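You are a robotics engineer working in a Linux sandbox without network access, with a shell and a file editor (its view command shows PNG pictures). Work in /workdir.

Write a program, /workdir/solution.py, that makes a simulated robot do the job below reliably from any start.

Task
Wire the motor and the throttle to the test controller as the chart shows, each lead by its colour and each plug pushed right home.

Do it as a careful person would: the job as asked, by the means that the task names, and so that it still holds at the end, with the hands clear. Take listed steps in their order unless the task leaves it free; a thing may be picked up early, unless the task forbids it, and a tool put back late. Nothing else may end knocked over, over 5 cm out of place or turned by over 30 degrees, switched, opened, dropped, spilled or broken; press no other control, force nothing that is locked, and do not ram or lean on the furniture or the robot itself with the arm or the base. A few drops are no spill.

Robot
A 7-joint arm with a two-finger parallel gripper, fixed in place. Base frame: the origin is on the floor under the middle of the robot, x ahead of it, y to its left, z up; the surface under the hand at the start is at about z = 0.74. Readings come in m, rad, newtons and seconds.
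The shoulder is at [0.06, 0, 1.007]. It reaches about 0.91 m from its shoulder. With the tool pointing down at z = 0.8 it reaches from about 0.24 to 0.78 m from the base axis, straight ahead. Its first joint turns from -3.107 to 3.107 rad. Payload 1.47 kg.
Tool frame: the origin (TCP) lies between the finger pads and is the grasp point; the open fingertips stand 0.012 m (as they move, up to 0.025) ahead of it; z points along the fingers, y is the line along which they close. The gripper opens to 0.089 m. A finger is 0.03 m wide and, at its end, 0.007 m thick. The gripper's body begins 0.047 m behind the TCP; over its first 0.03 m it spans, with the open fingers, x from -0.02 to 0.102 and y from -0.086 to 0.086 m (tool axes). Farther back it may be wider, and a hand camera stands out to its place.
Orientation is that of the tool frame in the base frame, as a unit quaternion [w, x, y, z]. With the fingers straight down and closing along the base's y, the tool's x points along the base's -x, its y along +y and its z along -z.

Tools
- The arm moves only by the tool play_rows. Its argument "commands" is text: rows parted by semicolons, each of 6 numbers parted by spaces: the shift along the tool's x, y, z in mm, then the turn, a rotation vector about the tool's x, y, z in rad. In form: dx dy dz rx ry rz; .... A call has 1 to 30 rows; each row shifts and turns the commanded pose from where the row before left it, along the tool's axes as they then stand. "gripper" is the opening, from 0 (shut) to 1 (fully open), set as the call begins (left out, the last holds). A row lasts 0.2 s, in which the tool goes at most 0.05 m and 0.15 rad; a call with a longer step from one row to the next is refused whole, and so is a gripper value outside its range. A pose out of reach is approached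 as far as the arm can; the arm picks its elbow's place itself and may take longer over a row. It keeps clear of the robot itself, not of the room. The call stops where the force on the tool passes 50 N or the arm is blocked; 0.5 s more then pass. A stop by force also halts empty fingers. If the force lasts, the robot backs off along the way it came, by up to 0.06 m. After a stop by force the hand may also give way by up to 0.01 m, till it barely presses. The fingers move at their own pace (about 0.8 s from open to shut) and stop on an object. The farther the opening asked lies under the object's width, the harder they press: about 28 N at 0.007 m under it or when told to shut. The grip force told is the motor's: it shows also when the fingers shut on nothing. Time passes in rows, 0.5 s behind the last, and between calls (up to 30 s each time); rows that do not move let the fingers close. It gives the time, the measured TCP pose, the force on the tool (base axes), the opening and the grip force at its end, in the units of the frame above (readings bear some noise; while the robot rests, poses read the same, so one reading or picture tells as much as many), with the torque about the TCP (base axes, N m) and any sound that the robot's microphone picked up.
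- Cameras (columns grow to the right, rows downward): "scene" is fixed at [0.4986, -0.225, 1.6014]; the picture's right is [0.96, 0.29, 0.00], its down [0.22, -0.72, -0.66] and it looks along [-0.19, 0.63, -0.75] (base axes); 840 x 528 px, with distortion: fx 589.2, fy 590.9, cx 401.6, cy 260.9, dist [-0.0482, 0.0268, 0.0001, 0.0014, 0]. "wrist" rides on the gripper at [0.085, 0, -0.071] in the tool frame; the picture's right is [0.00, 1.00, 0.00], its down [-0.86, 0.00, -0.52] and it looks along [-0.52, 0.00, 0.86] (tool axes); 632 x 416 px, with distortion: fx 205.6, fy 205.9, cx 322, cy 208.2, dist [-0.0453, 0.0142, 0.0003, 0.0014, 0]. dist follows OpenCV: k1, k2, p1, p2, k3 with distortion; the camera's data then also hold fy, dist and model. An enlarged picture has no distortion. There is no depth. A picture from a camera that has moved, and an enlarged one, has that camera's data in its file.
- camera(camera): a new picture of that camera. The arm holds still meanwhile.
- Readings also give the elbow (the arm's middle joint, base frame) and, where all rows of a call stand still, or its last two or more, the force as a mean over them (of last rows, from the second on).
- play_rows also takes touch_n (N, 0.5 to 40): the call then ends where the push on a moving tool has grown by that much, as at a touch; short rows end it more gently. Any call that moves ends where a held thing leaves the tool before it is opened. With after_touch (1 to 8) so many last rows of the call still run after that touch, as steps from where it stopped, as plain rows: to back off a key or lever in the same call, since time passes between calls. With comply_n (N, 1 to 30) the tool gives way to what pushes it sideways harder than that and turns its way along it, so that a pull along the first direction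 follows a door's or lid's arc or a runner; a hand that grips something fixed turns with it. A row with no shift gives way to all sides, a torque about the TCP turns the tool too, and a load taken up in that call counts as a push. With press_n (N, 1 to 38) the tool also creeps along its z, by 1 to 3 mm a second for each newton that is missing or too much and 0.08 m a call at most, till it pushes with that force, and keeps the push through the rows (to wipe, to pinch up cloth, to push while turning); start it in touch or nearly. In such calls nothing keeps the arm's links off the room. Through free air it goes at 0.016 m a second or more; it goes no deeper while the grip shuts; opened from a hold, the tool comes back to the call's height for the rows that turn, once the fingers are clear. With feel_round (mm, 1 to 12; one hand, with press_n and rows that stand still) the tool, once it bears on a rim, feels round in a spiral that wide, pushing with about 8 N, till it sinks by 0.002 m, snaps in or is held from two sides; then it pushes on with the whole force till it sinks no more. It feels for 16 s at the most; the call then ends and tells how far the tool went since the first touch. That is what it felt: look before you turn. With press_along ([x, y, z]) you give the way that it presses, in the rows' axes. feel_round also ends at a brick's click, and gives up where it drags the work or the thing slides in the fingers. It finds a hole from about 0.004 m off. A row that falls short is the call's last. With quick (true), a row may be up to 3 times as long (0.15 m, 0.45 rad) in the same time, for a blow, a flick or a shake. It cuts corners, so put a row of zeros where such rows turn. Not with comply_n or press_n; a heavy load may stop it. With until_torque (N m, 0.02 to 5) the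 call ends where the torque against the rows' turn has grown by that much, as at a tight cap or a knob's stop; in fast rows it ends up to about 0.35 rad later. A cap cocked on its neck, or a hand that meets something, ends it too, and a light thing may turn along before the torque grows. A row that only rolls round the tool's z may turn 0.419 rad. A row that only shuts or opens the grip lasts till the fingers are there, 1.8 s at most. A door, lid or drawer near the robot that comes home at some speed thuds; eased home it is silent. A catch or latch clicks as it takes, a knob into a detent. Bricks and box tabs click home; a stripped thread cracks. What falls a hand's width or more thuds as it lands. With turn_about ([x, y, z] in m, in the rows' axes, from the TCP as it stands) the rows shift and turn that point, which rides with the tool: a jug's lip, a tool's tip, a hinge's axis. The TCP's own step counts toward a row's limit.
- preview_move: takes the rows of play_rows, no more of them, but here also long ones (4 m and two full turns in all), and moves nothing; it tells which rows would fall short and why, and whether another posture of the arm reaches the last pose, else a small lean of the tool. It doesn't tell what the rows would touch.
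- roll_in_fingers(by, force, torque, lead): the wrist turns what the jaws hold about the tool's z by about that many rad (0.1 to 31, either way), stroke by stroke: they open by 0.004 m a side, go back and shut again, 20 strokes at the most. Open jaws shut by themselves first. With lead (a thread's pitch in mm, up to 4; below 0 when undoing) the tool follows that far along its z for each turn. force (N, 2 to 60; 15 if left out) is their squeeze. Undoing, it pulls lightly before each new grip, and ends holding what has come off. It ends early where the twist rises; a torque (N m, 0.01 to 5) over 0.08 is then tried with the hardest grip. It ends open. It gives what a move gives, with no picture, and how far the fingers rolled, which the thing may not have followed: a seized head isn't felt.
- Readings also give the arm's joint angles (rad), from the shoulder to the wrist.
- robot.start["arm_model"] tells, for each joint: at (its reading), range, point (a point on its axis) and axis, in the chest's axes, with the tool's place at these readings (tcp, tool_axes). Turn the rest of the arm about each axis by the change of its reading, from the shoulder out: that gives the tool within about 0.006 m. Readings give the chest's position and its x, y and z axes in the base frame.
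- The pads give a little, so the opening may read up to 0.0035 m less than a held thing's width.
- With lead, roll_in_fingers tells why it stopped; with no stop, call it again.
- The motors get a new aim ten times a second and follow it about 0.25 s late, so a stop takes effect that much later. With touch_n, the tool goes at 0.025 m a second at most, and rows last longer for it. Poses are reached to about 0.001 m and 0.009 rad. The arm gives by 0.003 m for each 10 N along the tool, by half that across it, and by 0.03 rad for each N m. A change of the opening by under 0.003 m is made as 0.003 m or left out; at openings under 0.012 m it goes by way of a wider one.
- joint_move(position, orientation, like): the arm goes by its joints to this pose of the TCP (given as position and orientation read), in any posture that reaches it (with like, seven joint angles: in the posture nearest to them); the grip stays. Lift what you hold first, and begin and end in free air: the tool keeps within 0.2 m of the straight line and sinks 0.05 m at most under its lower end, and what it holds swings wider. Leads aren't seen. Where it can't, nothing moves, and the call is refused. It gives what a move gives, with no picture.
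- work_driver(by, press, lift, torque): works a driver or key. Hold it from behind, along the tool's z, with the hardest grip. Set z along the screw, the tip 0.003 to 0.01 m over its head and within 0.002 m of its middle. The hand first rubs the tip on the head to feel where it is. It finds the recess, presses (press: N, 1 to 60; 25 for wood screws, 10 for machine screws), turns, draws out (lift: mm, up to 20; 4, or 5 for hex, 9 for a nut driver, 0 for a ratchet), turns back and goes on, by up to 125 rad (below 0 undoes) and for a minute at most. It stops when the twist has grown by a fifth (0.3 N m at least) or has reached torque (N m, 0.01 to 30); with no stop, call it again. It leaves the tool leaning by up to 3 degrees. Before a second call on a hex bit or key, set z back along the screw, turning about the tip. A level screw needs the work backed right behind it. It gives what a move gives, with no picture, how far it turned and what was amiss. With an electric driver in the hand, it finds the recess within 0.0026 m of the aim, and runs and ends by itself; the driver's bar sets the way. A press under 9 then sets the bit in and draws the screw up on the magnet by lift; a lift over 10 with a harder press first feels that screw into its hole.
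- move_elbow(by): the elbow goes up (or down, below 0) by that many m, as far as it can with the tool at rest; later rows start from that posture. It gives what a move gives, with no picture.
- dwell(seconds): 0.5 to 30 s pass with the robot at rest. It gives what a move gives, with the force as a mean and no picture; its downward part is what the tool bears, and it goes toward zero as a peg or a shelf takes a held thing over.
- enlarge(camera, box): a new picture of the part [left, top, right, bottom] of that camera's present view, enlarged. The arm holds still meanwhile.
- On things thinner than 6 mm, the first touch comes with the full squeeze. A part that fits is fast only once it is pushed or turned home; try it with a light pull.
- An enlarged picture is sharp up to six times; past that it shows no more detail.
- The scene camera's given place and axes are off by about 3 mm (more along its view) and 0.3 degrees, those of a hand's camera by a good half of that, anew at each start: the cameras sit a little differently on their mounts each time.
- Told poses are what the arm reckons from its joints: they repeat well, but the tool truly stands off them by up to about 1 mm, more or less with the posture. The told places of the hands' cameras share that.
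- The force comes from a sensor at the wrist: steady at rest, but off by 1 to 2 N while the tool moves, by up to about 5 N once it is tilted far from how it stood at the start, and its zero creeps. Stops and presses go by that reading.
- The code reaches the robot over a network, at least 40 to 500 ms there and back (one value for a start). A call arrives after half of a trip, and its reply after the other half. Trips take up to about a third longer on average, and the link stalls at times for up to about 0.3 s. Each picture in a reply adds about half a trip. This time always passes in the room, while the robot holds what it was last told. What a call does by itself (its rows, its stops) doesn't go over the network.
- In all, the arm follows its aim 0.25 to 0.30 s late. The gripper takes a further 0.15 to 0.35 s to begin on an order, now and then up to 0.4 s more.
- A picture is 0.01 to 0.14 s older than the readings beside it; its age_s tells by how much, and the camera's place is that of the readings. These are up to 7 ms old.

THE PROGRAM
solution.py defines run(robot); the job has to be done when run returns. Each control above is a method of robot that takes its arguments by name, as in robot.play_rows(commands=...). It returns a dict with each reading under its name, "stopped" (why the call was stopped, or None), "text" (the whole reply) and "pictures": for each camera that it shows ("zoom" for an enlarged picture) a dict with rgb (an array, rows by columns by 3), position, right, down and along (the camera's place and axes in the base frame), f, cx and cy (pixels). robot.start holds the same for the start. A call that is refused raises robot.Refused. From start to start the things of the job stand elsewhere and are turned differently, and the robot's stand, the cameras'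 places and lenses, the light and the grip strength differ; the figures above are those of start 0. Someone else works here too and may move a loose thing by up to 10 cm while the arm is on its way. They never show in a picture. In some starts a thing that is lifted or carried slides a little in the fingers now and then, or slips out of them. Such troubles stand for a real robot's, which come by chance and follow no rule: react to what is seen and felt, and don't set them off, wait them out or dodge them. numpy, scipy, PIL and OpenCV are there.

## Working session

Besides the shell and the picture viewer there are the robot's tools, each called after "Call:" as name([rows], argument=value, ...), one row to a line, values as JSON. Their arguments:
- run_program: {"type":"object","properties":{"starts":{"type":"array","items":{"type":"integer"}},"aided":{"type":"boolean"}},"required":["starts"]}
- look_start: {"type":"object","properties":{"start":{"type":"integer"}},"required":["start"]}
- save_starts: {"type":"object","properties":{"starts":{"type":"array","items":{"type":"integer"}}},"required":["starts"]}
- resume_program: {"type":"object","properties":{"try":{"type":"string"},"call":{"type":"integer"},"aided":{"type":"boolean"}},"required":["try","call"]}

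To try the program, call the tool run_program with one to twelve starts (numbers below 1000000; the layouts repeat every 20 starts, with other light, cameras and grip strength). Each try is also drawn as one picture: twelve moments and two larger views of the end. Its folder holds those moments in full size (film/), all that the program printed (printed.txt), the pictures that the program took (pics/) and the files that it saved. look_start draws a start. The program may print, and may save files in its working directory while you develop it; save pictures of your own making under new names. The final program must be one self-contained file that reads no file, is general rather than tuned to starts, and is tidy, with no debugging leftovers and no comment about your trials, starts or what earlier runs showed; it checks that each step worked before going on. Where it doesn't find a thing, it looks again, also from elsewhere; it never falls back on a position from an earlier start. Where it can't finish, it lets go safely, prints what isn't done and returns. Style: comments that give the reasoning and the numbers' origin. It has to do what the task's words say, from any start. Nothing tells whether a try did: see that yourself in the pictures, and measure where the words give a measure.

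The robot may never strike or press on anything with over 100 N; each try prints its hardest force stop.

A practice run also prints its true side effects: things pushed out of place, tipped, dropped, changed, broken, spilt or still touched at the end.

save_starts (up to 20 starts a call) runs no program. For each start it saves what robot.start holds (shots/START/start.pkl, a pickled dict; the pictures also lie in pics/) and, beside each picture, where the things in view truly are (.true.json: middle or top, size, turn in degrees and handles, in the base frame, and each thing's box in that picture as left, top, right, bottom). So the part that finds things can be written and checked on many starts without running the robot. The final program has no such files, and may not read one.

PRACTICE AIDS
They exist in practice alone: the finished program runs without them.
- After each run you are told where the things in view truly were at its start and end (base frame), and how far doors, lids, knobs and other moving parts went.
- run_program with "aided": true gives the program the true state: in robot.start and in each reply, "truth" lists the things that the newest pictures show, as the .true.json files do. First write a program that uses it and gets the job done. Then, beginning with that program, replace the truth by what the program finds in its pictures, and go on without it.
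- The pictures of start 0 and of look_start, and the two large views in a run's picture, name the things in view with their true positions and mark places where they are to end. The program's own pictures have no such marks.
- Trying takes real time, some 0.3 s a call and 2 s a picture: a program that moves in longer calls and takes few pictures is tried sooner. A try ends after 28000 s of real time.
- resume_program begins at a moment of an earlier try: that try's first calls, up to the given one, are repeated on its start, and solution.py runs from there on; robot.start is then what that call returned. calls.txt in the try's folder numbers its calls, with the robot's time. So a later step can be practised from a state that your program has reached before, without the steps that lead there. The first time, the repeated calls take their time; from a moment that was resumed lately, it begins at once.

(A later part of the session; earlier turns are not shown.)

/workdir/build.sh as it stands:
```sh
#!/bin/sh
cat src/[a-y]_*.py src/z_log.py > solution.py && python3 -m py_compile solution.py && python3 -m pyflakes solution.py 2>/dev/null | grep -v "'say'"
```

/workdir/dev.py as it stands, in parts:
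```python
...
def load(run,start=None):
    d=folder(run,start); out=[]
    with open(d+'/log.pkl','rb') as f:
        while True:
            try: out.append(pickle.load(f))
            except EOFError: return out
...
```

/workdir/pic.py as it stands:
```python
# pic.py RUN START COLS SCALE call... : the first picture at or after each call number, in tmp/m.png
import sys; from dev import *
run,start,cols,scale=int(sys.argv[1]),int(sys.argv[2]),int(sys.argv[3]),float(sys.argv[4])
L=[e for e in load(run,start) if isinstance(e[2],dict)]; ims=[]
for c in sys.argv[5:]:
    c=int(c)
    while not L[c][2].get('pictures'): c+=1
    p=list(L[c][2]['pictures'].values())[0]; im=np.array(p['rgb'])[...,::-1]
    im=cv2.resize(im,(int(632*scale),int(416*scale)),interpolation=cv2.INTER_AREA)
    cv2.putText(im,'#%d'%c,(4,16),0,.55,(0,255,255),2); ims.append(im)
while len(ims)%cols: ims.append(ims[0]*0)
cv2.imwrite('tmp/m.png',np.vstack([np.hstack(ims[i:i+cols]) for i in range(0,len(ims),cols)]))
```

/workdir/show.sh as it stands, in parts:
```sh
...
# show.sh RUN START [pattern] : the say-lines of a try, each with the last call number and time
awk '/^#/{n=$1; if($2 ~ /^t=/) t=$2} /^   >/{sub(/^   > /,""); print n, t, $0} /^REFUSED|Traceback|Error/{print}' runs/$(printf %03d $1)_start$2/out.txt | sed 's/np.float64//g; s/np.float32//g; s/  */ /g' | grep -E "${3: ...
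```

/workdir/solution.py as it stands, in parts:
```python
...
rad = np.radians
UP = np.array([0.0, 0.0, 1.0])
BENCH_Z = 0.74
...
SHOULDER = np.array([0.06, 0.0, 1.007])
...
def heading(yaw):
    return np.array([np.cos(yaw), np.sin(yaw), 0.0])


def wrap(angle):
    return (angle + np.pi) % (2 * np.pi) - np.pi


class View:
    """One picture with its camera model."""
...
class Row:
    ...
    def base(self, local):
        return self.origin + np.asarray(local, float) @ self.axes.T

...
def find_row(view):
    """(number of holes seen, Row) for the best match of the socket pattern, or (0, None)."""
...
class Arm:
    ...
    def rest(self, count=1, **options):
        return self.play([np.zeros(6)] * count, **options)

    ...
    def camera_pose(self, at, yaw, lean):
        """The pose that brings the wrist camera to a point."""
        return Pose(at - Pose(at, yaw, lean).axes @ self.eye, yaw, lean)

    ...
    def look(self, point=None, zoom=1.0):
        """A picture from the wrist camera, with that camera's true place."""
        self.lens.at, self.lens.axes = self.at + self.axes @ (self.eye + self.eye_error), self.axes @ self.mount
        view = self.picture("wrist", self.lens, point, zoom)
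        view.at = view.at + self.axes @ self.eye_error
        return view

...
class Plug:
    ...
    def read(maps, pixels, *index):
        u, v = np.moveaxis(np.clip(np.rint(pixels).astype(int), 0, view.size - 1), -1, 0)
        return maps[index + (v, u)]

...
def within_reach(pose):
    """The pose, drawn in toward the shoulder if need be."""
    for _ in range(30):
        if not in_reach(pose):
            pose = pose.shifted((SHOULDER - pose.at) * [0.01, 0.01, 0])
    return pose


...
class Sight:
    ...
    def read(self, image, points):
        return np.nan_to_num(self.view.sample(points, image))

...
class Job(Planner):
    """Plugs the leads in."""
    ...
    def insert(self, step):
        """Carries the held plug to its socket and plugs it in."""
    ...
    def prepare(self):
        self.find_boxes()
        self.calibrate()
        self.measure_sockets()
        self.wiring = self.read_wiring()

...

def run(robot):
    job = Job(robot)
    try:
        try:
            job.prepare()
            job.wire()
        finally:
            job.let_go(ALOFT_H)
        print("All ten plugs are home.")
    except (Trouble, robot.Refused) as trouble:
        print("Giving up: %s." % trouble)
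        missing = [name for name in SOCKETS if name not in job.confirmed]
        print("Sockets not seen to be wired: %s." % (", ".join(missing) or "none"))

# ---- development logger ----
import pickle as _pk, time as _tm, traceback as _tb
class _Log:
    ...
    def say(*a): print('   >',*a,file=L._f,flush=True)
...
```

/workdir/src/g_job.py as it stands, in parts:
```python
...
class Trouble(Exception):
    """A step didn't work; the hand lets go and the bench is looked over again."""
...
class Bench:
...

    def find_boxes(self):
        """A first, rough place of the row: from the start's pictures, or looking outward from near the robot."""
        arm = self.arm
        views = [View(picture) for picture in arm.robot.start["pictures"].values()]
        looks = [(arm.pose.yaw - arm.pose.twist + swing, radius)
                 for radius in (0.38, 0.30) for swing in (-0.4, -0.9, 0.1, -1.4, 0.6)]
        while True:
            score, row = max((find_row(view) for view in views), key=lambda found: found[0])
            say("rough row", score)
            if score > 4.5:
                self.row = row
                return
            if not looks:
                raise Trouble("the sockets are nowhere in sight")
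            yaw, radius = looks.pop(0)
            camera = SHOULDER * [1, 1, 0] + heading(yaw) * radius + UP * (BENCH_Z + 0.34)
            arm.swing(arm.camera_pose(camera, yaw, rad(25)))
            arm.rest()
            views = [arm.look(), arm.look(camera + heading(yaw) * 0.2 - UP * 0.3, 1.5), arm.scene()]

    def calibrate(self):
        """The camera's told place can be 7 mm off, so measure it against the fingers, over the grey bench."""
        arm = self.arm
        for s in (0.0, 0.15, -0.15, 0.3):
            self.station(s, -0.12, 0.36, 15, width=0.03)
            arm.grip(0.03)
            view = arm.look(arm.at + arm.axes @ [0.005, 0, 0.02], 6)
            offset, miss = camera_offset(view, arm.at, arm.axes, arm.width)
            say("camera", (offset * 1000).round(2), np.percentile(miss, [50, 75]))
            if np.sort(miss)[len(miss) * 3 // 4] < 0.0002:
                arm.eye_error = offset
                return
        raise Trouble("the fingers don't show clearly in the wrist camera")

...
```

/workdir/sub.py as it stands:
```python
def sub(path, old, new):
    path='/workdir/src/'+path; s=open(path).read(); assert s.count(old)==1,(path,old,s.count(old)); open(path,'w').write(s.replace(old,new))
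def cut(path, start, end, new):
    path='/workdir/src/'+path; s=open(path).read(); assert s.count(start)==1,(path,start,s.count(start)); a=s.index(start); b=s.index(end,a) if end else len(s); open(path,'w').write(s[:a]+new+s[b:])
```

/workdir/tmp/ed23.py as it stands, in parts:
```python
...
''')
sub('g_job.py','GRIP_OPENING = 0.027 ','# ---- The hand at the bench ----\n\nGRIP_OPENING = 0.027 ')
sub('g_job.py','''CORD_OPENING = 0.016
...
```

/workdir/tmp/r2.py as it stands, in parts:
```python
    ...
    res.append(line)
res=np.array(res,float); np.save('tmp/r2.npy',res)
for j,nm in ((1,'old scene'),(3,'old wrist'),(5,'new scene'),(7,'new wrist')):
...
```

```bash
cd /workdir && cat > tmp/ed30.py <<'EOF'
import sys; sys.path.insert(0,'/workdir')
from sub import sub, cut
cut('g_job.py','    def find_boxes(self):','    def calibrate(self):','''    def glimpses(self):
        """The best match of the row from each viewpoint: the start's two, then looking outward from near the robot."""
        arm = self.arm
        outward = arm.pose.yaw - arm.pose.twist
        for picture in arm.robot.start["pictures"].values():
            yield find_row(View(picture))
        for swing, radius in itertools.product((0.0, -0.45, 0.45, -0.9, 0.9, -1.4), (0.38, 0.30)):
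            ahead = heading(outward + swing)
            camera = SHOULDER * [1, 1, 0] + ahead * radius + UP * (BENCH_Z + 0.34)
            arm.swing(arm.camera_pose(camera, outward + swing, rad(25)))
            arm.rest()
            views = arm.look(), arm.look(camera + ahead * 0.2 - UP * 0.3, 1.5)
            yield max(map(find_row, views), key=lambda found: found[0])

    def find_boxes(self):
        """A first, rough place of the row. Specks can mimic its pattern, but not at one place from two viewpoints."""
        found = []
        for score, row in self.glimpses():
            say("rough row", round(score, 1), row and (row.origin.round(3), round(np.degrees(row.yaw))))
            if score < 3.5:
                continue
            # A row that shows only in part may be matched one pitch of the sockets (0.044 m) aside.
            for other_score, other in found:
                if np.linalg.norm(row.origin - other.origin) < 0.06 and abs(wrap(row.yaw - other.yaw)) < 0.1:
                    self.row = row if score > other_score else other
                    return
            found.append((score, row))
        raise Trouble("the sockets are nowhere in sight")

''')
EOF
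python3 tmp/ed30.py; ./build.sh; python3 - <<'EOF'
s=open('solution.py').read()
s=s.replace('\n# ---- development logger','''
def run(robot):
    job=Job(robot)
    for k,(score,row) in enumerate(job.glimpses()):
        say('glimpse',k,round(score,1),row and (row.origin.round(3), round(np.degrees(row.yaw))))
        if k==7: break
# ---- development logger''')
open('solution.py','w').write(s)
EOF
```

```text
(no output)
```

Call:
run_program(starts=[220,302,303,307,308,311,318,319])

```text
start 220: the program ran to its end; ended at 16 s after 25 calls; force stops 0; side effects: none; picture: runs/028_start220/film.png
truly, at the start (base frame, m): yellow lead middle [0.158, 0.416, 0.743]; yellow plug middle [0.151, 0.54, 0.747], turned -16.0 degrees; yellow plug middle [0.228, 0.518, 0.747], turned -16.0 degrees; green lead middle [0.08, 0.54, 0.743]; green plug middle [0.107, 0.66, 0.747], turned -31.0 degrees; green plug middle [0.175, 0.619, 0.747], turned -31.0 degrees; blue lead middle [0.259, 0.378, 0.746]; blue plug middle [0.327, 0.479, 0.747], turned -55.0 degrees; blue plug middle [0.373, 0.414, 0.747], turned -55.0 degrees; white lead middle [0.279, 0.252, 0.743]; white plug middle [0.325, 0.369, 0.747], turned -40.0 degrees; white plug middle [0.386, 0.317, 0.747], turned -40.0 degrees; red lead middle [0.445, 0.135, 0.743]; red plug middle [0.515, 0.24, 0.747], turned -52.0 degrees; red plug middle [0.564, 0.177, 0.747], turned -52.0 degrees
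truly, at the end (base frame, m): yellow lead middle [0.158, 0.416, 0.743]; yellow plug middle [0.151, 0.54, 0.747], turned -16.0 degrees; yellow plug middle [0.228, 0.518, 0.747], turned -16.0 degrees; green lead middle [0.08, 0.54, 0.743]; green plug middle [0.107, 0.66, 0.747], turned -31.0 degrees; green plug middle [0.175, 0.619, 0.747], turned -31.0 degrees; blue lead middle [0.259, 0.378, 0.746]; blue plug middle [0.327, 0.479, 0.747], turned -55.0 degrees; blue plug middle [0.373, 0.414, 0.747], turned -55.0 degrees; white lead middle [0.279, 0.252, 0.743]; white plug middle [0.325, 0.369, 0.747], turned -40.0 degrees; white plug middle [0.386, 0.317, 0.747], turned -40.0 degrees; red lead middle [0.445, 0.135, 0.743]; red plug middle [0.515, 0.24, 0.747], turned -52.0 degrees; red plug middle [0.564, 0.177, 0.747], turned -52.0 degrees

start 302: the program ran to its end; ended at 22 s after 29 calls; force stops 0; side effects: none; picture: runs/028_start302/film.png
truly, at the start (base frame, m): yellow lead middle [0.342, 0.313, 0.744]; yellow plug middle [0.462, 0.285, 0.747], turned -122.0 degrees; yellow plug middle [0.42, 0.217, 0.747], turned -122.0 degrees; green lead middle [0.436, 0.42, 0.743]; green plug middle [0.551, 0.466, 0.747], turned -87.0 degrees; green plug middle [0.555, 0.387, 0.747], turned -86.0 degrees; blue lead middle [0.386, 0.237, 0.743]; blue plug middle [0.509, 0.226, 0.747], turned -114.0 degrees; blue plug middle [0.477, 0.153, 0.747], turned -114.0 degrees; white lead middle [0.307, 0.021, 0.743]; white plug middle [0.416, 0.082, 0.747], turned -79.0 degrees; white plug middle [0.431, 0.004, 0.747], turned -79.0 degrees; red lead middle [0.381, -0.208, 0.743]; red plug middle [0.485, -0.138, 0.747], turned -74.0 degrees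; red plug middle [0.507, -0.215, 0.747], turned -74.0 degrees
truly, at the end (base frame, m): yellow lead middle [0.342, 0.313, 0.744]; yellow plug middle [0.462, 0.285, 0.747], turned -122.0 degrees; yellow plug middle [0.42, 0.217, 0.747], turned -122.0 degrees; green lead middle [0.436, 0.42, 0.743]; green plug middle [0.551, 0.466, 0.747], turned -87.0 degrees; green plug middle [0.555, 0.387, 0.747], turned -86.0 degrees; blue lead middle [0.386, 0.237, 0.743]; blue plug middle [0.509, 0.226, 0.747], turned -114.0 degrees; blue plug middle [0.477, 0.153, 0.747], turned -114.0 degrees; white lead middle [0.307, 0.021, 0.743]; white plug middle [0.416, 0.082, 0.747], turned -79.0 degrees; white plug middle [0.431, 0.004, 0.747], turned -79.0 degrees; red lead middle [0.381, -0.208, 0.743]; red plug middle [0.485, -0.138, 0.747], turned -74.0 degrees; red plug middle [0.507, -0.215, 0.747], turned -74.0 degrees

start 303: the program ran to its end; ended at 20 s after 27 calls; force stops 0; side effects: none; picture: runs/028_start303/film.png
truly, at the start (base frame, m): yellow lead middle [0.197, 0.496, 0.743]; yellow plug middle [0.297, 0.568, 0.747], turned -73.0 degrees; yellow plug middle [0.321, 0.491, 0.747], turned -73.0 degrees; green lead middle [0.158, 0.727, 0.743]; green plug middle [0.256, 0.802, 0.747], turned -72.0 degrees; green plug middle [0.281, 0.726, 0.747], turned -72.0 degrees; blue lead middle [0.363, 0.406, 0.743]; blue plug middle [0.415, 0.518, 0.747], turned -44.0 degrees; blue plug middle [0.473, 0.463, 0.747], turned -44.0 degrees; white lead middle [0.437, 0.253, 0.743]; white plug middle [0.525, 0.342, 0.747], turned -63.0 degrees; white plug middle [0.561, 0.271, 0.747], turned -63.0 degrees; red lead middle [0.636,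 0.115, 0.743]; red plug middle [0.63, 0.241, 0.747], turned -16.0 degrees; red plug middle [0.707, 0.219, 0.747], turned -16.0 degrees
truly, at the end (base frame, m): yellow lead middle [0.197, 0.496, 0.743]; yellow plug middle [0.297, 0.568, 0.747], turned -73.0 degrees; yellow plug middle [0.321, 0.491, 0.747], turned -73.0 degrees; green lead middle [0.158, 0.727, 0.743]; green plug middle [0.256, 0.802, 0.747], turned -72.0 degrees; green plug middle [0.281, 0.726, 0.747], turned -72.0 degrees; blue lead middle [0.363, 0.406, 0.743]; blue plug middle [0.415, 0.518, 0.747], turned -44.0 degrees; blue plug middle [0.473, 0.463, 0.747], turned -44.0 degrees; white lead middle [0.437, 0.253, 0.743]; white plug middle [0.525, 0.342, 0.747], turned -63.0 degrees; white plug middle [0.561, 0.271, 0.747], turned -63.0 degrees; red lead middle [0.636, 0.115, 0.743]; red plug middle [0.63, 0.241, 0.747], turned -16.0 degrees; red plug middle [0.707, 0.219, 0.747], turned -16.0 degrees

start 307: the program ran to its end; ended at 24 s after 24 calls; force stops 0; side effects: none; picture: runs/028_start307/film.png
truly, at the start (base frame, m): yellow lead middle [0.141, 0.421, 0.75]; yellow plug middle [0.197, 0.509, 0.747], turned -46.0 degrees; yellow plug middle [0.253, 0.452, 0.747], turned -46.0 degrees; green lead middle [0.031, 0.408, 0.741]; green plug middle [0.084, 0.521, 0.747], turned -44.0 degrees; green plug middle [0.141, 0.464, 0.747], turned -44.0 degrees; blue lead middle [0.264, 0.279, 0.743]; blue plug middle [0.323, 0.388, 0.747], turned -47.0 degrees; blue plug middle [0.377, 0.33, 0.747], turned -47.0 degrees; white lead middle [0.377, 0.209, 0.743]; white plug middle [0.449, 0.311, 0.747], turned -54.0 degrees; white plug middle [0.496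, 0.246, 0.747], turned -54.0 degrees; red lead middle [0.569, 0.094, 0.743]; red plug middle [0.584, 0.219, 0.747], turned -26.0 degrees; red plug middle [0.656, 0.185, 0.747], turned -26.0 degrees
truly, at the end (base frame, m): yellow lead middle [0.141, 0.421, 0.75]; yellow plug middle [0.197, 0.509, 0.747], turned -46.0 degrees; yellow plug middle [0.253, 0.452, 0.747], turned -46.0 degrees; green lead middle [0.031, 0.408, 0.741]; green plug middle [0.084, 0.521, 0.747], turned -44.0 degrees; green plug middle [0.141, 0.464, 0.747], turned -44.0 degrees; blue lead middle [0.264, 0.279, 0.743]; blue plug middle [0.323, 0.388, 0.747], turned -47.0 degrees; blue plug middle [0.377, 0.33, 0.747], turned -47.0 degrees; white lead middle [0.377, 0.209, 0.743]; white plug middle [0.449, 0.311, 0.747], turned -54.0 degrees; white plug middle [0.496, 0.246, 0.747], turned -54.0 degrees; red lead middle [0.569, 0.094, 0.743]; red plug middle [0.584, 0.219, 0.747], turned -26.0 degrees; red plug middle [0.656, 0.185, 0.747], turned -26.0 degrees

start 308: the program ran to its end; ended at 18 s after 24 calls; force stops 0; side effects: none; picture: runs/028_start308/film.png
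truly, at the start (base frame, m): yellow lead middle [0.351, 0.291, 0.743]; yellow plug middle [0.425, 0.384, 0.747], turned -54.0 degrees; yellow plug middle [0.475, 0.324, 0.747], turned -63.0 degrees; green lead middle [0.309, 0.398, 0.743]; green plug middle [0.343, 0.522, 0.747], turned -26.0 degrees; green plug middle [0.404, 0.468, 0.747], turned -28.0 degrees; blue lead middle [0.478, 0.291, 0.743]; blue plug middle [0.541, 0.397, 0.747], turned -52.0 degrees; blue plug middle [0.594, 0.336, 0.747], turned -49.0 degrees; white lead middle [0.485, 0.17, 0.743]; white plug middle [0.55, 0.277, 0.747], turned -50.0 degrees; white plug middle [0.602, 0.216, 0.747], turned -50.0 degrees; red lead middle [0.705, 0.013, 0.743]; red plug middle [0.722, 0.138, 0.747], turned -26.0 degrees; red plug middle [0.794, 0.102, 0.747], turned -26.0 degrees
truly, at the end (base frame, m): yellow lead middle [0.351, 0.291, 0.743]; yellow plug middle [0.425, 0.384, 0.747], turned -54.0 degrees; yellow plug middle [0.475, 0.324, 0.747], turned -63.0 degrees; green lead middle [0.309, 0.398, 0.743]; green plug middle [0.343, 0.522, 0.747], turned -26.0 degrees; green plug middle [0.404, 0.468, 0.747], turned -28.0 degrees; blue lead middle [0.478, 0.291, 0.743]; blue plug middle [0.541, 0.397, 0.747], turned -52.0 degrees; blue plug middle [0.594, 0.336, 0.747], turned -49.0 degrees; white lead middle [0.485, 0.17, 0.743]; white plug middle [0.55, 0.277, 0.747], turned -50.0 degrees; white plug middle [0.602, 0.216, 0.747], turned -50.0 degrees; red lead middle [0.705, 0.013, 0.743]; red plug middle [0.722, 0.138, 0.747], turned -26.0 degrees; red plug middle [0.794, 0.102, 0.747], turned -26.0 degrees

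start 311: the program ran to its end; ended at 21 s after 24 calls; force stops 0; side effects: none; picture: runs/028_start311/film.png
truly, at the start (base frame, m): yellow lead middle [0.215, 0.433, 0.743]; yellow plug middle [0.229, 0.546, 0.747], turned -15.0 degrees; yellow plug middle [0.306, 0.525, 0.747], turned -15.0 degrees; green lead middle [0.103, 0.631, 0.743]; green plug middle [0.124, 0.753, 0.747], turned -29.0 degrees; green plug middle [0.194, 0.714, 0.747], turned -29.0 degrees; blue lead middle [0.249, 0.34, 0.743]; blue plug middle [0.299, 0.453, 0.747], turned -43.0 degrees; blue plug middle [0.358, 0.399, 0.747], turned -43.0 degrees; white lead middle [0.335, 0.221, 0.743]; white plug middle [0.374, 0.341, 0.747], turned -36.0 degrees; white plug middle [0.438, 0.293, 0.747], turned -36.0 degrees; red lead middle [0.559, 0.175, 0.743]; red plug middle [0.656, 0.255, 0.747], turned -69.0 degrees; red plug middle [0.685, 0.181, 0.747], turned -69.0 degrees
truly, at the end (base frame, m): yellow lead middle [0.215, 0.433, 0.743]; yellow plug middle [0.229, 0.546, 0.747], turned -15.0 degrees; yellow plug middle [0.306, 0.525, 0.747], turned -15.0 degrees; green lead middle [0.103, 0.631, 0.743]; green plug middle [0.124, 0.753, 0.747], turned -29.0 degrees; green plug middle [0.194, 0.714, 0.747], turned -29.0 degrees; blue lead middle [0.249, 0.34, 0.743]; blue plug middle [0.299, 0.453, 0.747], turned -43.0 degrees; blue plug middle [0.358, 0.399, 0.747], turned -43.0 degrees; white lead middle [0.335, 0.221, 0.743]; white plug middle [0.374, 0.341, 0.747], turned -36.0 degrees; white plug middle [0.438, 0.293, 0.747], turned -36.0 degrees; red lead middle [0.559, 0.175, 0.743]; red plug middle [0.656, 0.255, 0.747], turned -69.0 degrees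; red plug middle [0.685, 0.181, 0.747], turned -69.0 degrees

start 318: the program ran to its end; ended at 30 s after 28 calls; force stops 0; side effects: none; picture: runs/028_start318/film.png
truly, at the start (base frame, m): yellow lead middle [0.394, 0.142, 0.743]; yellow plug middle [0.522, 0.173, 0.747], turned -120.0 degrees; yellow plug middle [0.482, 0.104, 0.747], turned -120.0 degrees; green lead middle [0.3, 0.229, 0.743]; green plug middle [0.423, 0.246, 0.747], turned -101.0 degrees; green plug middle [0.408, 0.168, 0.747], turned -101.0 degrees; blue lead middle [0.382, -0.042, 0.743]; blue plug middle [0.479, 0.033, 0.747], turned -68.0 degrees; blue plug middle [0.507, -0.042, 0.747], turned -74.0 degrees; white lead middle [0.341, -0.139, 0.743]; white plug middle [0.461, -0.123, 0.747], turned -103.0 degrees; white plug middle [0.454, -0.2, 0.747], turned -106.0 degrees; red lead middle [0.365, -0.303, 0.743]; red plug middle [0.491, -0.315, 0.747], turned -114.0 degrees; red plug middle [0.458, -0.388, 0.747], turned -114.0 degrees
truly, at the end (base frame, m): yellow lead middle [0.394, 0.142, 0.743]; yellow plug middle [0.522, 0.173, 0.747], turned -120.0 degrees; yellow plug middle [0.482, 0.104, 0.747], turned -120.0 degrees; green lead middle [0.3, 0.229, 0.743]; green plug middle [0.423, 0.246, 0.747], turned -101.0 degrees; green plug middle [0.408, 0.168, 0.747], turned -101.0 degrees; blue lead middle [0.382, -0.042, 0.743]; blue plug middle [0.479, 0.033, 0.747], turned -68.0 degrees; blue plug middle [0.507, -0.042, 0.747], turned -74.0 degrees; white lead middle [0.341, -0.139, 0.743]; white plug middle [0.461, -0.123, 0.747], turned -103.0 degrees; white plug middle [0.454, -0.2, 0.747], turned -106.0 degrees; red lead middle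 [0.365, -0.303, 0.743]; red plug middle [0.491, -0.315, 0.747], turned -114.0 degrees; red plug middle [0.458, -0.388, 0.747], turned -114.0 degrees

start 319: the program ran to its end; ended at 28 s after 27 calls; force stops 0; side effects: none; picture: runs/028_start319/film.png
truly, at the start (base frame, m): yellow lead middle [0.307, 0.326, 0.743]; yellow plug middle [0.339, 0.442, 0.747], turned -34.0 degrees; yellow plug middle [0.407, 0.404, 0.747], turned -36.0 degrees; green lead middle [0.274, 0.562, 0.743]; green plug middle [0.26, 0.685, 0.747], turned -12.0 degrees; green plug middle [0.338, 0.668, 0.747], turned -12.0 degrees; blue lead middle [0.375, 0.38, 0.743]; blue plug middle [0.467, 0.465, 0.747], turned -62.0 degrees; blue plug middle [0.498, 0.39, 0.747], turned -63.0 degrees; white lead middle [0.473, 0.287, 0.743]; white plug middle [0.578, 0.356, 0.747], turned -76.0 degrees; white plug middle [0.598, 0.278, 0.747], turned -76.0 degrees; red lead middle [0.835, 0.145, 0.743]; red plug middle [0.888, 0.259, 0.747], turned -6.0 degrees
truly, at the end (base frame, m): yellow lead middle [0.307, 0.326, 0.743]; yellow plug middle [0.339, 0.442, 0.747], turned -34.0 degrees; yellow plug middle [0.407, 0.404, 0.747], turned -36.0 degrees; green lead middle [0.274, 0.562, 0.743]; green plug middle [0.26, 0.685, 0.747], turned -12.0 degrees; green plug middle [0.338, 0.668, 0.747], turned -12.0 degrees; blue lead middle [0.375, 0.38, 0.743]; blue plug middle [0.467, 0.465, 0.747], turned -62.0 degrees; blue plug middle [0.498, 0.39, 0.747], turned -63.0 degrees; white lead middle [0.473, 0.287, 0.743]; white plug middle [0.578, 0.356, 0.747], turned -76.0 degrees; white plug middle [0.598, 0.278, 0.747], turned -76.0 degrees; red lead middle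 [0.835, 0.145, 0.743]; red plug middle [0.888, 0.259, 0.747], turned -6.0 degrees
```

```bash
cd /workdir && for d in runs/028_*; do echo -n "$d "; grep -E "glimpse|REFUSED|stopped|Error" $d/out.txt | sed 's/   > glimpse . //; s/(array(\[//; s/, 0.74 *\])//; s/  */ /g' | tr '\n' '|' | cut -c1-330; echo; done
```

```text
runs/028_start220 7.9 0.342, 0.52 , 45)|5.0 0.352, 0.515, 45)|6.9 0.346, 0.51 , 45)|5.9 0.344, 0.509, 45)|REFUSED joint_move it found no way there; nothing moved|4.0 0.408, 0.448, 45)|3.0 0.345, 0.511, 45)|7.9 0.345, 0.511, 45)|1.0 0.469, 0.205, 52)|

runs/028_start302 9.8 0.56 , 0.112, 0)|6.9 0.559, 0.116, 0)|REFUSED joint_move it found no way there; nothing moved|6.9 0.557, 0.116, 0)|REFUSED joint_move it found no way there; nothing moved|7.9 0.557, 0.116, 0)|REFUSED joint_move it found no way there; nothing moved|5.9 0.556, 0.115, 0)|REFUSED joint_move it found no way there; nothing moved|5

runs/028_start303 6.9 0.495, 0.517, 45)|4.9 0.489, 0.518, 45)|REFUSED joint_move it found no way there; nothing moved|3.0 0.583, 0.419, 45)|1.0 0.414, 0.422, 27)|REFUSED joint_move it found no way there; nothing moved|2.0 0.433, 0.218, 31)|REFUSED joint_move it found no way there; nothing moved|1.0 0.65 , 0.172, 54)|4.0 0.49 , 0.512, 45)|2.0 0.37

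runs/028_start307 9.8 0.387, 0.479, 45)|7.8 0.383, 0.478, 44)|8.9 0.385, 0.48 , 45)|5.9 0.386, 0.48 , 45)|5.9 0.385, 0.48 , 45)|5.9 0.386, 0.48 , 45)|7.9 0.385, 0.48 , 45)|3.0 0.622, 0.243, 45)|

runs/028_start308 2.0 0.582, 0.228, 55)|4.0 0.558, 0.441, 45)|4.0 0.561, 0.448, 46)|2.0 0.377, 0.378, 46)|2.0 0.617, 0.22 , 35)|2.0 0.488, 0.213, 25)|2.0 0.491, 0.362, 16)|1.0 0.503, 0.367, 58)|

runs/028_start311 9.9 0.378, 0.49 , 45)|2.0 0.406, 0.287, 28)|8.9 0.382, 0.478, 45)|2.0 0.344, 0.048, -17)|6.9 0.382, 0.479, 45)|4.9 0.381, 0.479, 45)|6.9 0.383, 0.479, 45)|4.0 0.445, 0.417, 45)|

runs/028_start318 7.9 0.559, -0.029, 0.74 ]), 0)|2.0 0.559, -0.164, 0.74 ]), 1)|REFUSED joint_move it found no way there; nothing moved|7.9 0.556, -0.035, 0.74 ]), 0)|REFUSED joint_move it found no way there; nothing moved|8.8 0.556, -0.034, 0.74 ]), 0)|REFUSED joint_move it found no way there; nothing moved|7.8 0.552, -0.036, 0.74 ]), 1)|REFUSED

runs/028_start319 4.0 0.556, 0.446, 45)|6.9 0.558, 0.44 , 45)|REFUSED joint_move it found no way there; nothing moved|2.0 0.926, 0.181, 65)|2.0 0.322, 0.386, 60)|REFUSED joint_move it found no way there; nothing moved|2.0 0.435, 0.332, 74)|REFUSED joint_move it found no way there; nothing moved|2.0 0.457, 0.332, 42)|4.0 0.386, 0.614, 45)|1.0 0.55
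```

```bash
cd /workdir; grep -E "^#[0-9]+ t=|REFUSED" runs/028_start303/out.txt | sed "s/'orientation.*'like'/like/; s/np.float64//g" | cut -c1-220 | head -9; python3 pic.py 28 308 3 0.65 3 4 7 8 11 12
```

```text
REFUSED joint_move it found no way there; nothing moved
#1 t=6.0 {'commands': '26 rows'} p=[0.3929, 0.0021, 0.9801] F=[0.1, 0.1, 0.0] T=[-0.02, 0.0, 0.0] w=0.0888 g=0.0 J=[0.24, -0.86, -0.23, 2.83, -0.29, 0.74, 0.21]  (4.9s)
#2 t=6.8 {'commands': '1 rows'} p=[0.3929, 0.0023, 0.9799] F=[0.0, 0.1, 0.1] T=[-0.02, -0.01, 0.0] w=0.0888 g=0.0 J=[0.24, -0.86, -0.23, 2.83, -0.29, 0.74, 0.21] mean force: [-0.02, 0.04, -0.03] (1.5s)
#5 t=8.4 {'position': [0.3131767701572255, 0.001868407452385985, 0.9800828052780307], like: [(0.007379719447079975), 0.3, 0.0, 1.6, 0.0, 1.0, (-0.003949712168871855)]} p=[0.3132, 0.0017, 0.9806] F=[0.0, 0.2, 0.3] T=[-0.0
#6 t=9.2 {'commands': '1 rows'} p=[0.3133, 0.002, 0.9799] F=[0.0, 0.2, 0.0] T=[-0.02, -0.01, -0.02] w=0.0888 g=0.0 J=[0.01, -1.31, 0.0, 3.0, 0.0, 1.02, -0.01] mean force: [-0.04, 0.1, 0.12] (0.9s)
REFUSED joint_move it found no way there; nothing moved
#9 t=11.3 {'commands': '6 rows'} p=[0.3611, -0.1434, 0.9801] F=[-0.1, 0.4, -0.1] T=[-0.05, -0.03, -0.03] w=0.0888 g=0.1 J=[-0.33, -0.85, -0.12, 2.83, -0.13, 0.72, 0.09]  (1.4s)
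#10 t=12.2 {'commands': '1 rows'} p=[0.361, -0.143, 0.98] F=[0.2, 0.4, -0.1] T=[-0.05, 0.01, -0.03] w=0.0888 g=0.1 J=[-0.33, -0.85, -0.11, 2.84, -0.13, 0.72, 0.09] mean force: [-0.01, 0.33, -0.1] (1.6s)
REFUSED joint_move it found no way there; nothing moved
```

View /workdir/tmp/m.png

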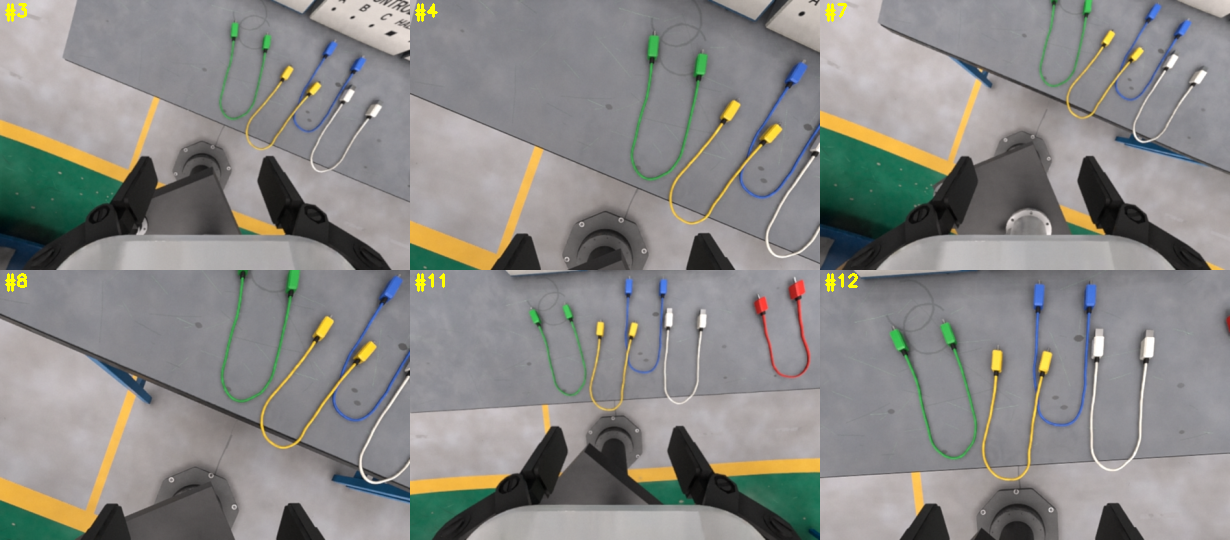

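```bash
cd /workdir && cat > tmp/ed31.py <<'EOF'
import sys; sys.path.insert(0,'/workdir')
from sub import sub, cut
cut('g_job.py','    def glimpses(self):','    def calibrate(self):','''    def glimpse(self, place, yaw):
        """The best match of the row as seen from 0.36 m above a place, which shows the bench up to 0.3 m ahead."""
        arm = self.arm
        camera = place * [1, 1, 0] + UP * (BENCH_Z + 0.36)
        arm.swing(within_reach(arm.camera_pose(camera, yaw, rad(30))))
        arm.rest()
        views = arm.look(), arm.look(camera + heading(yaw) * 0.18 - UP * 0.32, 1.5)
        return max(map(find_row, views), key=lambda match: match[0])

    def find_boxes(self):
        """A first, rough place of the row. Specks can mimic its pattern, but not at one place from two viewpoints.

        After the start's pictures, each find is looked at from the front; without one, the hand looks all round.
        """
        arm, found = self.arm, []
        bearings = arm.pose.yaw - arm.pose.twist + np.array([0.0, -0.5, 0.5, -1.0, 1.0, -1.5])
        looks = [(SHOULDER + heading(yaw) * radius, yaw) for radius in (0.47, 0.38) for yaw in bearings]
        matches = [find_row(View(picture)) for picture in arm.robot.start["pictures"].values()]
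        for _ in range(20):
            say("rough row", [(round(score, 1), row and (row.origin[:2].round(3).tolist(), round(np.degrees(row.yaw)))) for score, row in matches])
            for score, row in sorted((match for match in matches if match[0] > 3.5), key=lambda match: match[0]):
                # A row that shows only in part may be matched one pitch of the sockets (0.044 m) aside.
                for other_score, other in found:
                    if np.linalg.norm(row.origin - other.origin) < 0.06 and abs(wrap(row.yaw - other.yaw)) < 0.1:
                        self.row = row if score > other_score else other
                        return
                found.append((score, row))
                looks.insert(0, (row.base([0, -0.18, 0]), row.yaw))
            if not looks:
                break
            matches = [self.glimpse(*looks.pop(0))]
        raise Trouble("the sockets are nowhere in sight")

''')
EOF
python3 tmp/ed31.py; ./build.sh; python3 - <<'EOF'
import numpy as np
r=np.load('tmp/r2.npy'); print('no start candidate',((r[:,5]<3.5)&(r[:,7]<3.5)).sum(), r[(r[:,5]<3.5)&(r[:,7]<3.5),0])
s=open('solution.py').read()
s=s.replace('matches = [find_row(View(picture)) for picture in arm.robot.start["pictures"].values()]','matches = []')
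s=s.replace('\n# ---- development logger','''
def run(robot):
    job=Job(robot); job.prepare(); print(job.row.origin.round(3), job.wiring)
# ---- development logger''')
open('solution.py','w').write(s)
EOF
```

```text
no start candidate 6 [ 31. 115. 116. 120. 202. 256.]
```

Call:
run_program(starts=[302,303,308,319,318,313])

```text
start 302: the program ran to its end; ended at 42 s after 39 calls; force stops 0; side effects: none; picture: runs/029_start302/film.png
truly, at the start (base frame, m): yellow lead middle [0.342, 0.313, 0.744]; yellow plug middle [0.462, 0.285, 0.747], turned -122.0 degrees; yellow plug middle [0.42, 0.217, 0.747], turned -122.0 degrees; green lead middle [0.436, 0.42, 0.743]; green plug middle [0.551, 0.466, 0.747], turned -87.0 degrees; green plug middle [0.555, 0.387, 0.747], turned -86.0 degrees; blue lead middle [0.386, 0.237, 0.743]; blue plug middle [0.509, 0.226, 0.747], turned -114.0 degrees; blue plug middle [0.477, 0.153, 0.747], turned -114.0 degrees; white lead middle [0.307, 0.021, 0.743]; white plug middle [0.416, 0.082, 0.747], turned -79.0 degrees; white plug middle [0.431, 0.004, 0.747], turned -79.0 degrees; red lead middle [0.381, -0.208, 0.743]; red plug middle [0.485, -0.138, 0.747], turned -74.0 degrees; red plug middle [0.507, -0.215, 0.747], turned -74.0 degrees
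truly, at the end (base frame, m): yellow lead middle [0.342, 0.313, 0.744]; yellow plug middle [0.462, 0.285, 0.747], turned -122.0 degrees; yellow plug middle [0.42, 0.217, 0.747], turned -122.0 degrees; green lead middle [0.436, 0.42, 0.743]; blue lead middle [0.386, 0.237, 0.743]; blue plug middle [0.509, 0.226, 0.747], turned -114.0 degrees; blue plug middle [0.477, 0.153, 0.747], turned -114.0 degrees; white lead middle [0.307, 0.021, 0.743]; white plug middle [0.416, 0.082, 0.747], turned -79.0 degrees; white plug middle [0.431, 0.004, 0.747], turned -79.0 degrees; red lead middle [0.381, -0.208, 0.743]; red plug middle [0.485, -0.138, 0.747], turned -74.0 degrees; red plug middle [0.507, -0.215, 0.747], turned -74.0 degrees
[0.562 0.118 0.74 ] {'yellow': ('U', 'A'), 'green': ('V', 'C'), 'blue': ('W', 'B'), 'white': ('motor HALL', 'HALL'), 'red': ('SPEED', 'OUT')}

start 303: the program ran to its end; ended at 41 s after 35 calls; force stops 0; side effects: none; picture: runs/029_start303/film.png
truly, at the start (base frame, m): yellow lead middle [0.197, 0.496, 0.743]; yellow plug middle [0.297, 0.568, 0.747], turned -73.0 degrees; yellow plug middle [0.321, 0.491, 0.747], turned -73.0 degrees; green lead middle [0.158, 0.727, 0.743]; green plug middle [0.256, 0.802, 0.747], turned -72.0 degrees; green plug middle [0.281, 0.726, 0.747], turned -72.0 degrees; blue lead middle [0.363, 0.406, 0.743]; blue plug middle [0.415, 0.518, 0.747], turned -44.0 degrees; blue plug middle [0.473, 0.463, 0.747], turned -44.0 degrees; white lead middle [0.437, 0.253, 0.743]; white plug middle [0.525, 0.342, 0.747], turned -63.0 degrees; white plug middle [0.561, 0.271, 0.747], turned -63.0 degrees; red lead middle [0.636, 0.115, 0.743]; red plug middle [0.63, 0.241, 0.747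], turned -16.0 degrees; red plug middle [0.707, 0.219, 0.747], turned -16.0 degrees
truly, at the end (base frame, m): yellow lead middle [0.197, 0.496, 0.743]; yellow plug middle [0.297, 0.568, 0.747], turned -73.0 degrees; yellow plug middle [0.321, 0.491, 0.747], turned -73.0 degrees; green lead middle [0.158, 0.727, 0.743]; green plug middle [0.256, 0.802, 0.747], turned -72.0 degrees; green plug middle [0.281, 0.726, 0.747], turned -72.0 degrees; blue lead middle [0.363, 0.406, 0.743]; blue plug middle [0.415, 0.518, 0.747], turned -44.0 degrees; blue plug middle [0.473, 0.463, 0.747], turned -44.0 degrees; white lead middle [0.437, 0.253, 0.743]; white plug middle [0.525, 0.342, 0.747], turned -63.0 degrees; white plug middle [0.561, 0.271, 0.747], turned -63.0 degrees; red lead middle [0.636, 0.115, 0.743]; red plug middle [0.63, 0.241, 0.747], turned -16.0 degrees; red plug middle [0.707, 0.219, 0.747], turned -16.0 degrees
[0.49  0.517 0.74 ] {'yellow': ('U', 'A'), 'green': ('V', 'C'), 'blue': ('W', 'B'), 'white': ('motor HALL', 'HALL'), 'red': ('SPEED', 'OUT')}

start 308: the program ran to its end; ended at 38 s after 35 calls; force stops 0; side effects: none; picture: runs/029_start308/film.png
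truly, at the start (base frame, m): yellow lead middle [0.351, 0.291, 0.743]; yellow plug middle [0.425, 0.384, 0.747], turned -54.0 degrees; yellow plug middle [0.475, 0.324, 0.747], turned -63.0 degrees; green lead middle [0.309, 0.398, 0.743]; green plug middle [0.343, 0.522, 0.747], turned -26.0 degrees; green plug middle [0.404, 0.468, 0.747], turned -28.0 degrees; blue lead middle [0.478, 0.291, 0.743]; blue plug middle [0.541, 0.397, 0.747], turned -52.0 degrees; blue plug middle [0.594, 0.336, 0.747], turned -49.0 degrees; white lead middle [0.485, 0.17, 0.743]; white plug middle [0.55, 0.277, 0.747], turned -50.0 degrees; white plug middle [0.602, 0.216, 0.747], turned -50.0 degrees; red lead middle [0.705, 0.013, 0.743]; red plug middle [0.722, 0.138, 0.747], turned -26.0 degrees; red plug middle [0.794, 0.102, 0.747], turned -26.0 degrees
truly, at the end (base frame, m): yellow lead middle [0.351, 0.291, 0.743]; yellow plug middle [0.425, 0.384, 0.747], turned -54.0 degrees; yellow plug middle [0.475, 0.324, 0.747], turned -63.0 degrees; green lead middle [0.309, 0.398, 0.743]; green plug middle [0.404, 0.468, 0.747], turned -28.0 degrees; blue lead middle [0.478, 0.291, 0.743]; blue plug middle [0.541, 0.397, 0.747], turned -52.0 degrees; blue plug middle [0.594, 0.336, 0.747], turned -49.0 degrees; white lead middle [0.485, 0.17, 0.743]; white plug middle [0.55, 0.277, 0.747], turned -50.0 degrees; white plug middle [0.602, 0.216, 0.747], turned -50.0 degrees; red lead middle [0.705, 0.013, 0.743]; red plug middle [0.722, 0.138, 0.747], turned -26.0 degrees; red plug middle [0.794, 0.102, 0.747], turned -26.0 degrees
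[0.561 0.446 0.739] {'yellow': ('U', 'A'), 'green': ('V', 'C'), 'blue': ('W', 'B'), 'white': ('motor HALL', 'HALL'), 'red': ('SPEED', 'OUT')}

start 319: the program ran to its end; ended at 47 s after 35 calls; force stops 0; side effects: none; picture: runs/029_start319/film.png
truly, at the start (base frame, m): yellow lead middle [0.307, 0.326, 0.743]; yellow plug middle [0.339, 0.442, 0.747], turned -34.0 degrees; yellow plug middle [0.407, 0.404, 0.747], turned -36.0 degrees; green lead middle [0.274, 0.562, 0.743]; green plug middle [0.26, 0.685, 0.747], turned -12.0 degrees; green plug middle [0.338, 0.668, 0.747], turned -12.0 degrees; blue lead middle [0.375, 0.38, 0.743]; blue plug middle [0.467, 0.465, 0.747], turned -62.0 degrees; blue plug middle [0.498, 0.39, 0.747], turned -63.0 degrees; white lead middle [0.473, 0.287, 0.743]; white plug middle [0.578, 0.356, 0.747], turned -76.0 degrees; white plug middle [0.598, 0.278, 0.747], turned -76.0 degrees; red lead middle [0.835, 0.145, 0.743]; red plug middle [0.888, 0.259, 0.747], turned -6.0 degrees
truly, at the end (base frame, m): yellow lead middle [0.307, 0.326, 0.743]; yellow plug middle [0.339, 0.442, 0.747], turned -34.0 degrees; yellow plug middle [0.407, 0.404, 0.747], turned -36.0 degrees; green lead middle [0.274, 0.562, 0.743]; green plug middle [0.26, 0.685, 0.747], turned -12.0 degrees; green plug middle [0.338, 0.668, 0.747], turned -12.0 degrees; blue lead middle [0.375, 0.38, 0.743]; blue plug middle [0.467, 0.465, 0.747], turned -62.0 degrees; blue plug middle [0.498, 0.39, 0.747], turned -63.0 degrees; white lead middle [0.473, 0.287, 0.743]; white plug middle [0.578, 0.356, 0.747], turned -76.0 degrees; white plug middle [0.598, 0.278, 0.747], turned -76.0 degrees; red lead middle [0.835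, 0.145, 0.743]; red plug middle [0.808, 0.268, 0.747], turned -6.0 degrees; red plug middle [0.888, 0.259, 0.747], turned -6.0 degrees; wiring chart middle [0.927, 0.503, 0.928], turned -43.0 degrees
[0.56  0.446 0.74 ] {'yellow': ('U', 'A'), 'green': ('V', 'C'), 'blue': ('W', 'B'), 'white': ('motor HALL', 'HALL'), 'red': ('SPEED', 'OUT')}

start 318: the program ran to its end; ended at 48 s after 35 calls; force stops 0; side effects: none; picture: runs/029_start318/film.png
truly, at the start (base frame, m): yellow lead middle [0.394, 0.142, 0.743]; yellow plug middle [0.522, 0.173, 0.747], turned -120.0 degrees; yellow plug middle [0.482, 0.104, 0.747], turned -120.0 degrees; green lead middle [0.3, 0.229, 0.743]; green plug middle [0.423, 0.246, 0.747], turned -101.0 degrees; green plug middle [0.408, 0.168, 0.747], turned -101.0 degrees; blue lead middle [0.382, -0.042, 0.743]; blue plug middle [0.479, 0.033, 0.747], turned -68.0 degrees; blue plug middle [0.507, -0.042, 0.747], turned -74.0 degrees; white lead middle [0.341, -0.139, 0.743]; white plug middle [0.461, -0.123, 0.747], turned -103.0 degrees; white plug middle [0.454, -0.2, 0.747], turned -106.0 degrees; red lead middle [0.365, -0.303, 0.743]; red plug middle [0.491, -0.315, 0.747], turned -114.0 degrees; red plug middle [0.458, -0.388, 0.747], turned -114.0 degrees
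truly, at the end (base frame, m): yellow lead middle [0.394, 0.142, 0.743]; yellow plug middle [0.522, 0.173, 0.747], turned -120.0 degrees; yellow plug middle [0.482, 0.104, 0.747], turned -120.0 degrees; green lead middle [0.3, 0.229, 0.743]; green plug middle [0.423, 0.246, 0.747], turned -101.0 degrees; green plug middle [0.408, 0.168, 0.747], turned -101.0 degrees; blue lead middle [0.382, -0.042, 0.743]; blue plug middle [0.479, 0.033, 0.747], turned -68.0 degrees; blue plug middle [0.507, -0.042, 0.747], turned -74.0 degrees; white lead middle [0.341, -0.139, 0.743]; white plug middle [0.461, -0.123, 0.747], turned -103.0 degrees; white plug middle [0.454, -0.2, 0.747], turned -106.0 degrees; red lead middle [0.365, -0.303, 0.743]; red plug middle [0.491, -0.315, 0.747], turned -114.0 degrees; red plug middle [0.458, -0.388, 0.747], turned -114.0 degrees
[ 0.562 -0.031  0.74 ] {'yellow': ('U', 'A'), 'green': ('V', 'C'), 'blue': ('W', 'B'), 'white': ('motor HALL', 'HALL'), 'red': ('SPEED', 'OUT')}

start 313: the program ran to its end; ended at 45 s after 35 calls; force stops 0; side effects: none; picture: runs/029_start313/film.png
truly, at the start (base frame, m): yellow lead middle [0.286, 0.436, 0.743]; yellow plug middle [0.366, 0.53, 0.747], turned -59.0 degrees; yellow plug middle [0.407, 0.461, 0.747], turned -59.0 degrees; green lead middle [0.225, 0.622, 0.743]; green plug middle [0.258, 0.741, 0.747], turned -34.0 degrees; green plug middle [0.324, 0.696, 0.747], turned -34.0 degrees; blue lead middle [0.385, 0.375, 0.743]; blue plug middle [0.478, 0.456, 0.747], turned -67.0 degrees; blue plug middle [0.508, 0.382, 0.747], turned -67.0 degrees; white lead middle [0.514, 0.202, 0.743]; white plug middle [0.585, 0.304, 0.747], turned -54.0 degrees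; white plug middle [0.633, 0.24, 0.747], turned -54.0 degrees; red lead middle [0.777, 0.145, 0.743]; red plug middle [0.798, 0.269, 0.747], turned -28.0 degrees; red plug middle [0.868, 0.231, 0.747], turned -28.0 degrees
truly, at the end (base frame, m): yellow lead middle [0.286, 0.436, 0.743]; yellow plug middle [0.366, 0.53, 0.747], turned -59.0 degrees; yellow plug middle [0.407, 0.461, 0.747], turned -59.0 degrees; green lead middle [0.225, 0.622, 0.743]; green plug middle [0.258, 0.741, 0.747], turned -34.0 degrees; green plug middle [0.324, 0.696, 0.747], turned -34.0 degrees; blue lead middle [0.385, 0.375, 0.743]; blue plug middle [0.478, 0.456, 0.747], turned -67.0 degrees; blue plug middle [0.508, 0.382, 0.747], turned -67.0 degrees; white lead middle [0.514, 0.202, 0.743]; white plug middle [0.585, 0.304, 0.747], turned -54.0 degrees; white plug middle [0.633, 0.24, 0.747], turned -54.0 degrees; red lead middle [0.777, 0.145, 0.743]; red plug middle [0.798, 0.269, 0.747], turned -28.0 degrees; red plug middle [0.868, 0.231, 0.747], turned -28.0 degrees
[0.526 0.482 0.74 ] {'yellow': ('U', 'A'), 'green': ('V', 'C'), 'blue': ('W', 'B'), 'white': ('motor HALL', 'HALL'), 'red': ('SPEED', 'OUT')}
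```

```bash
cd /workdir && for d in runs/029_*; do echo -n "$d "; grep -E "rough row|> row|REFUSED|stopped|Error" $d/out.txt | sed 's/   > rough row //; s/np.float64//g; s/REFUSED.*/REF/; s/  */ /g' | tr '\n' '|' | cut -c1-330; echo; done
```

```text
runs/029_start302 []|[((2.9), ([0.566, -0.017], -1))]|[((4.9), ([0.558, 0.114], 0))]|[((9.8), ([0.557, 0.118], 0))]| > row 9.828070961097545 [0.56164415 0.11800118 0.74045159] -0.10656290716470086 [10, 7, 7] 10 6.254955462000613e-05|

runs/029_start303 []|[((4.9), ([0.49, 0.511], 46))]|[((9.8), ([0.49, 0.514], 45))]| > row 9.857154509948714 [0.48987379 0.51651776 0.74002441] 45.121783498154194 [10, 7, 7] 10 8.923046754443033e-05|

runs/029_start308 []|[((7.9), ([0.561, 0.447], 45))]|[((9.9), ([0.561, 0.447], 45))]| > row 9.846086714968338 [0.56054836 0.44602097 0.73908393] 45.32695094121638 [10, 7, 7] 10 9.532594966441364e-05|

runs/029_start313 []|[((5.9), ([0.528, 0.481], 46))]|[((9.8), ([0.526, 0.478], 45))]| > row 9.748215076860136 [0.52560626 0.48194424 0.74026103] 45.286895310601516 [10, 7, 7] 10 0.0002300593474252997|

runs/029_start318 []|[((4.0), ([0.557, -0.035], 0))]|[((9.8), ([0.558, -0.034], 0))]| > row 9.769849916151 [ 0.56195162 -0.03139547 0.73961997] 0.29736386514841334 [10, 7, 7] 10 0.00011509554625612739|

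runs/029_start319 []|[((5.9), ([0.561, 0.441], 45))]|[((9.8), ([0.56, 0.444], 45))]| > row 9.80344057348797 [0.56034788 0.44557769 0.73974295] 45.174395799410426 [10, 7, 7] 10 3.390810498094649e-05|
```

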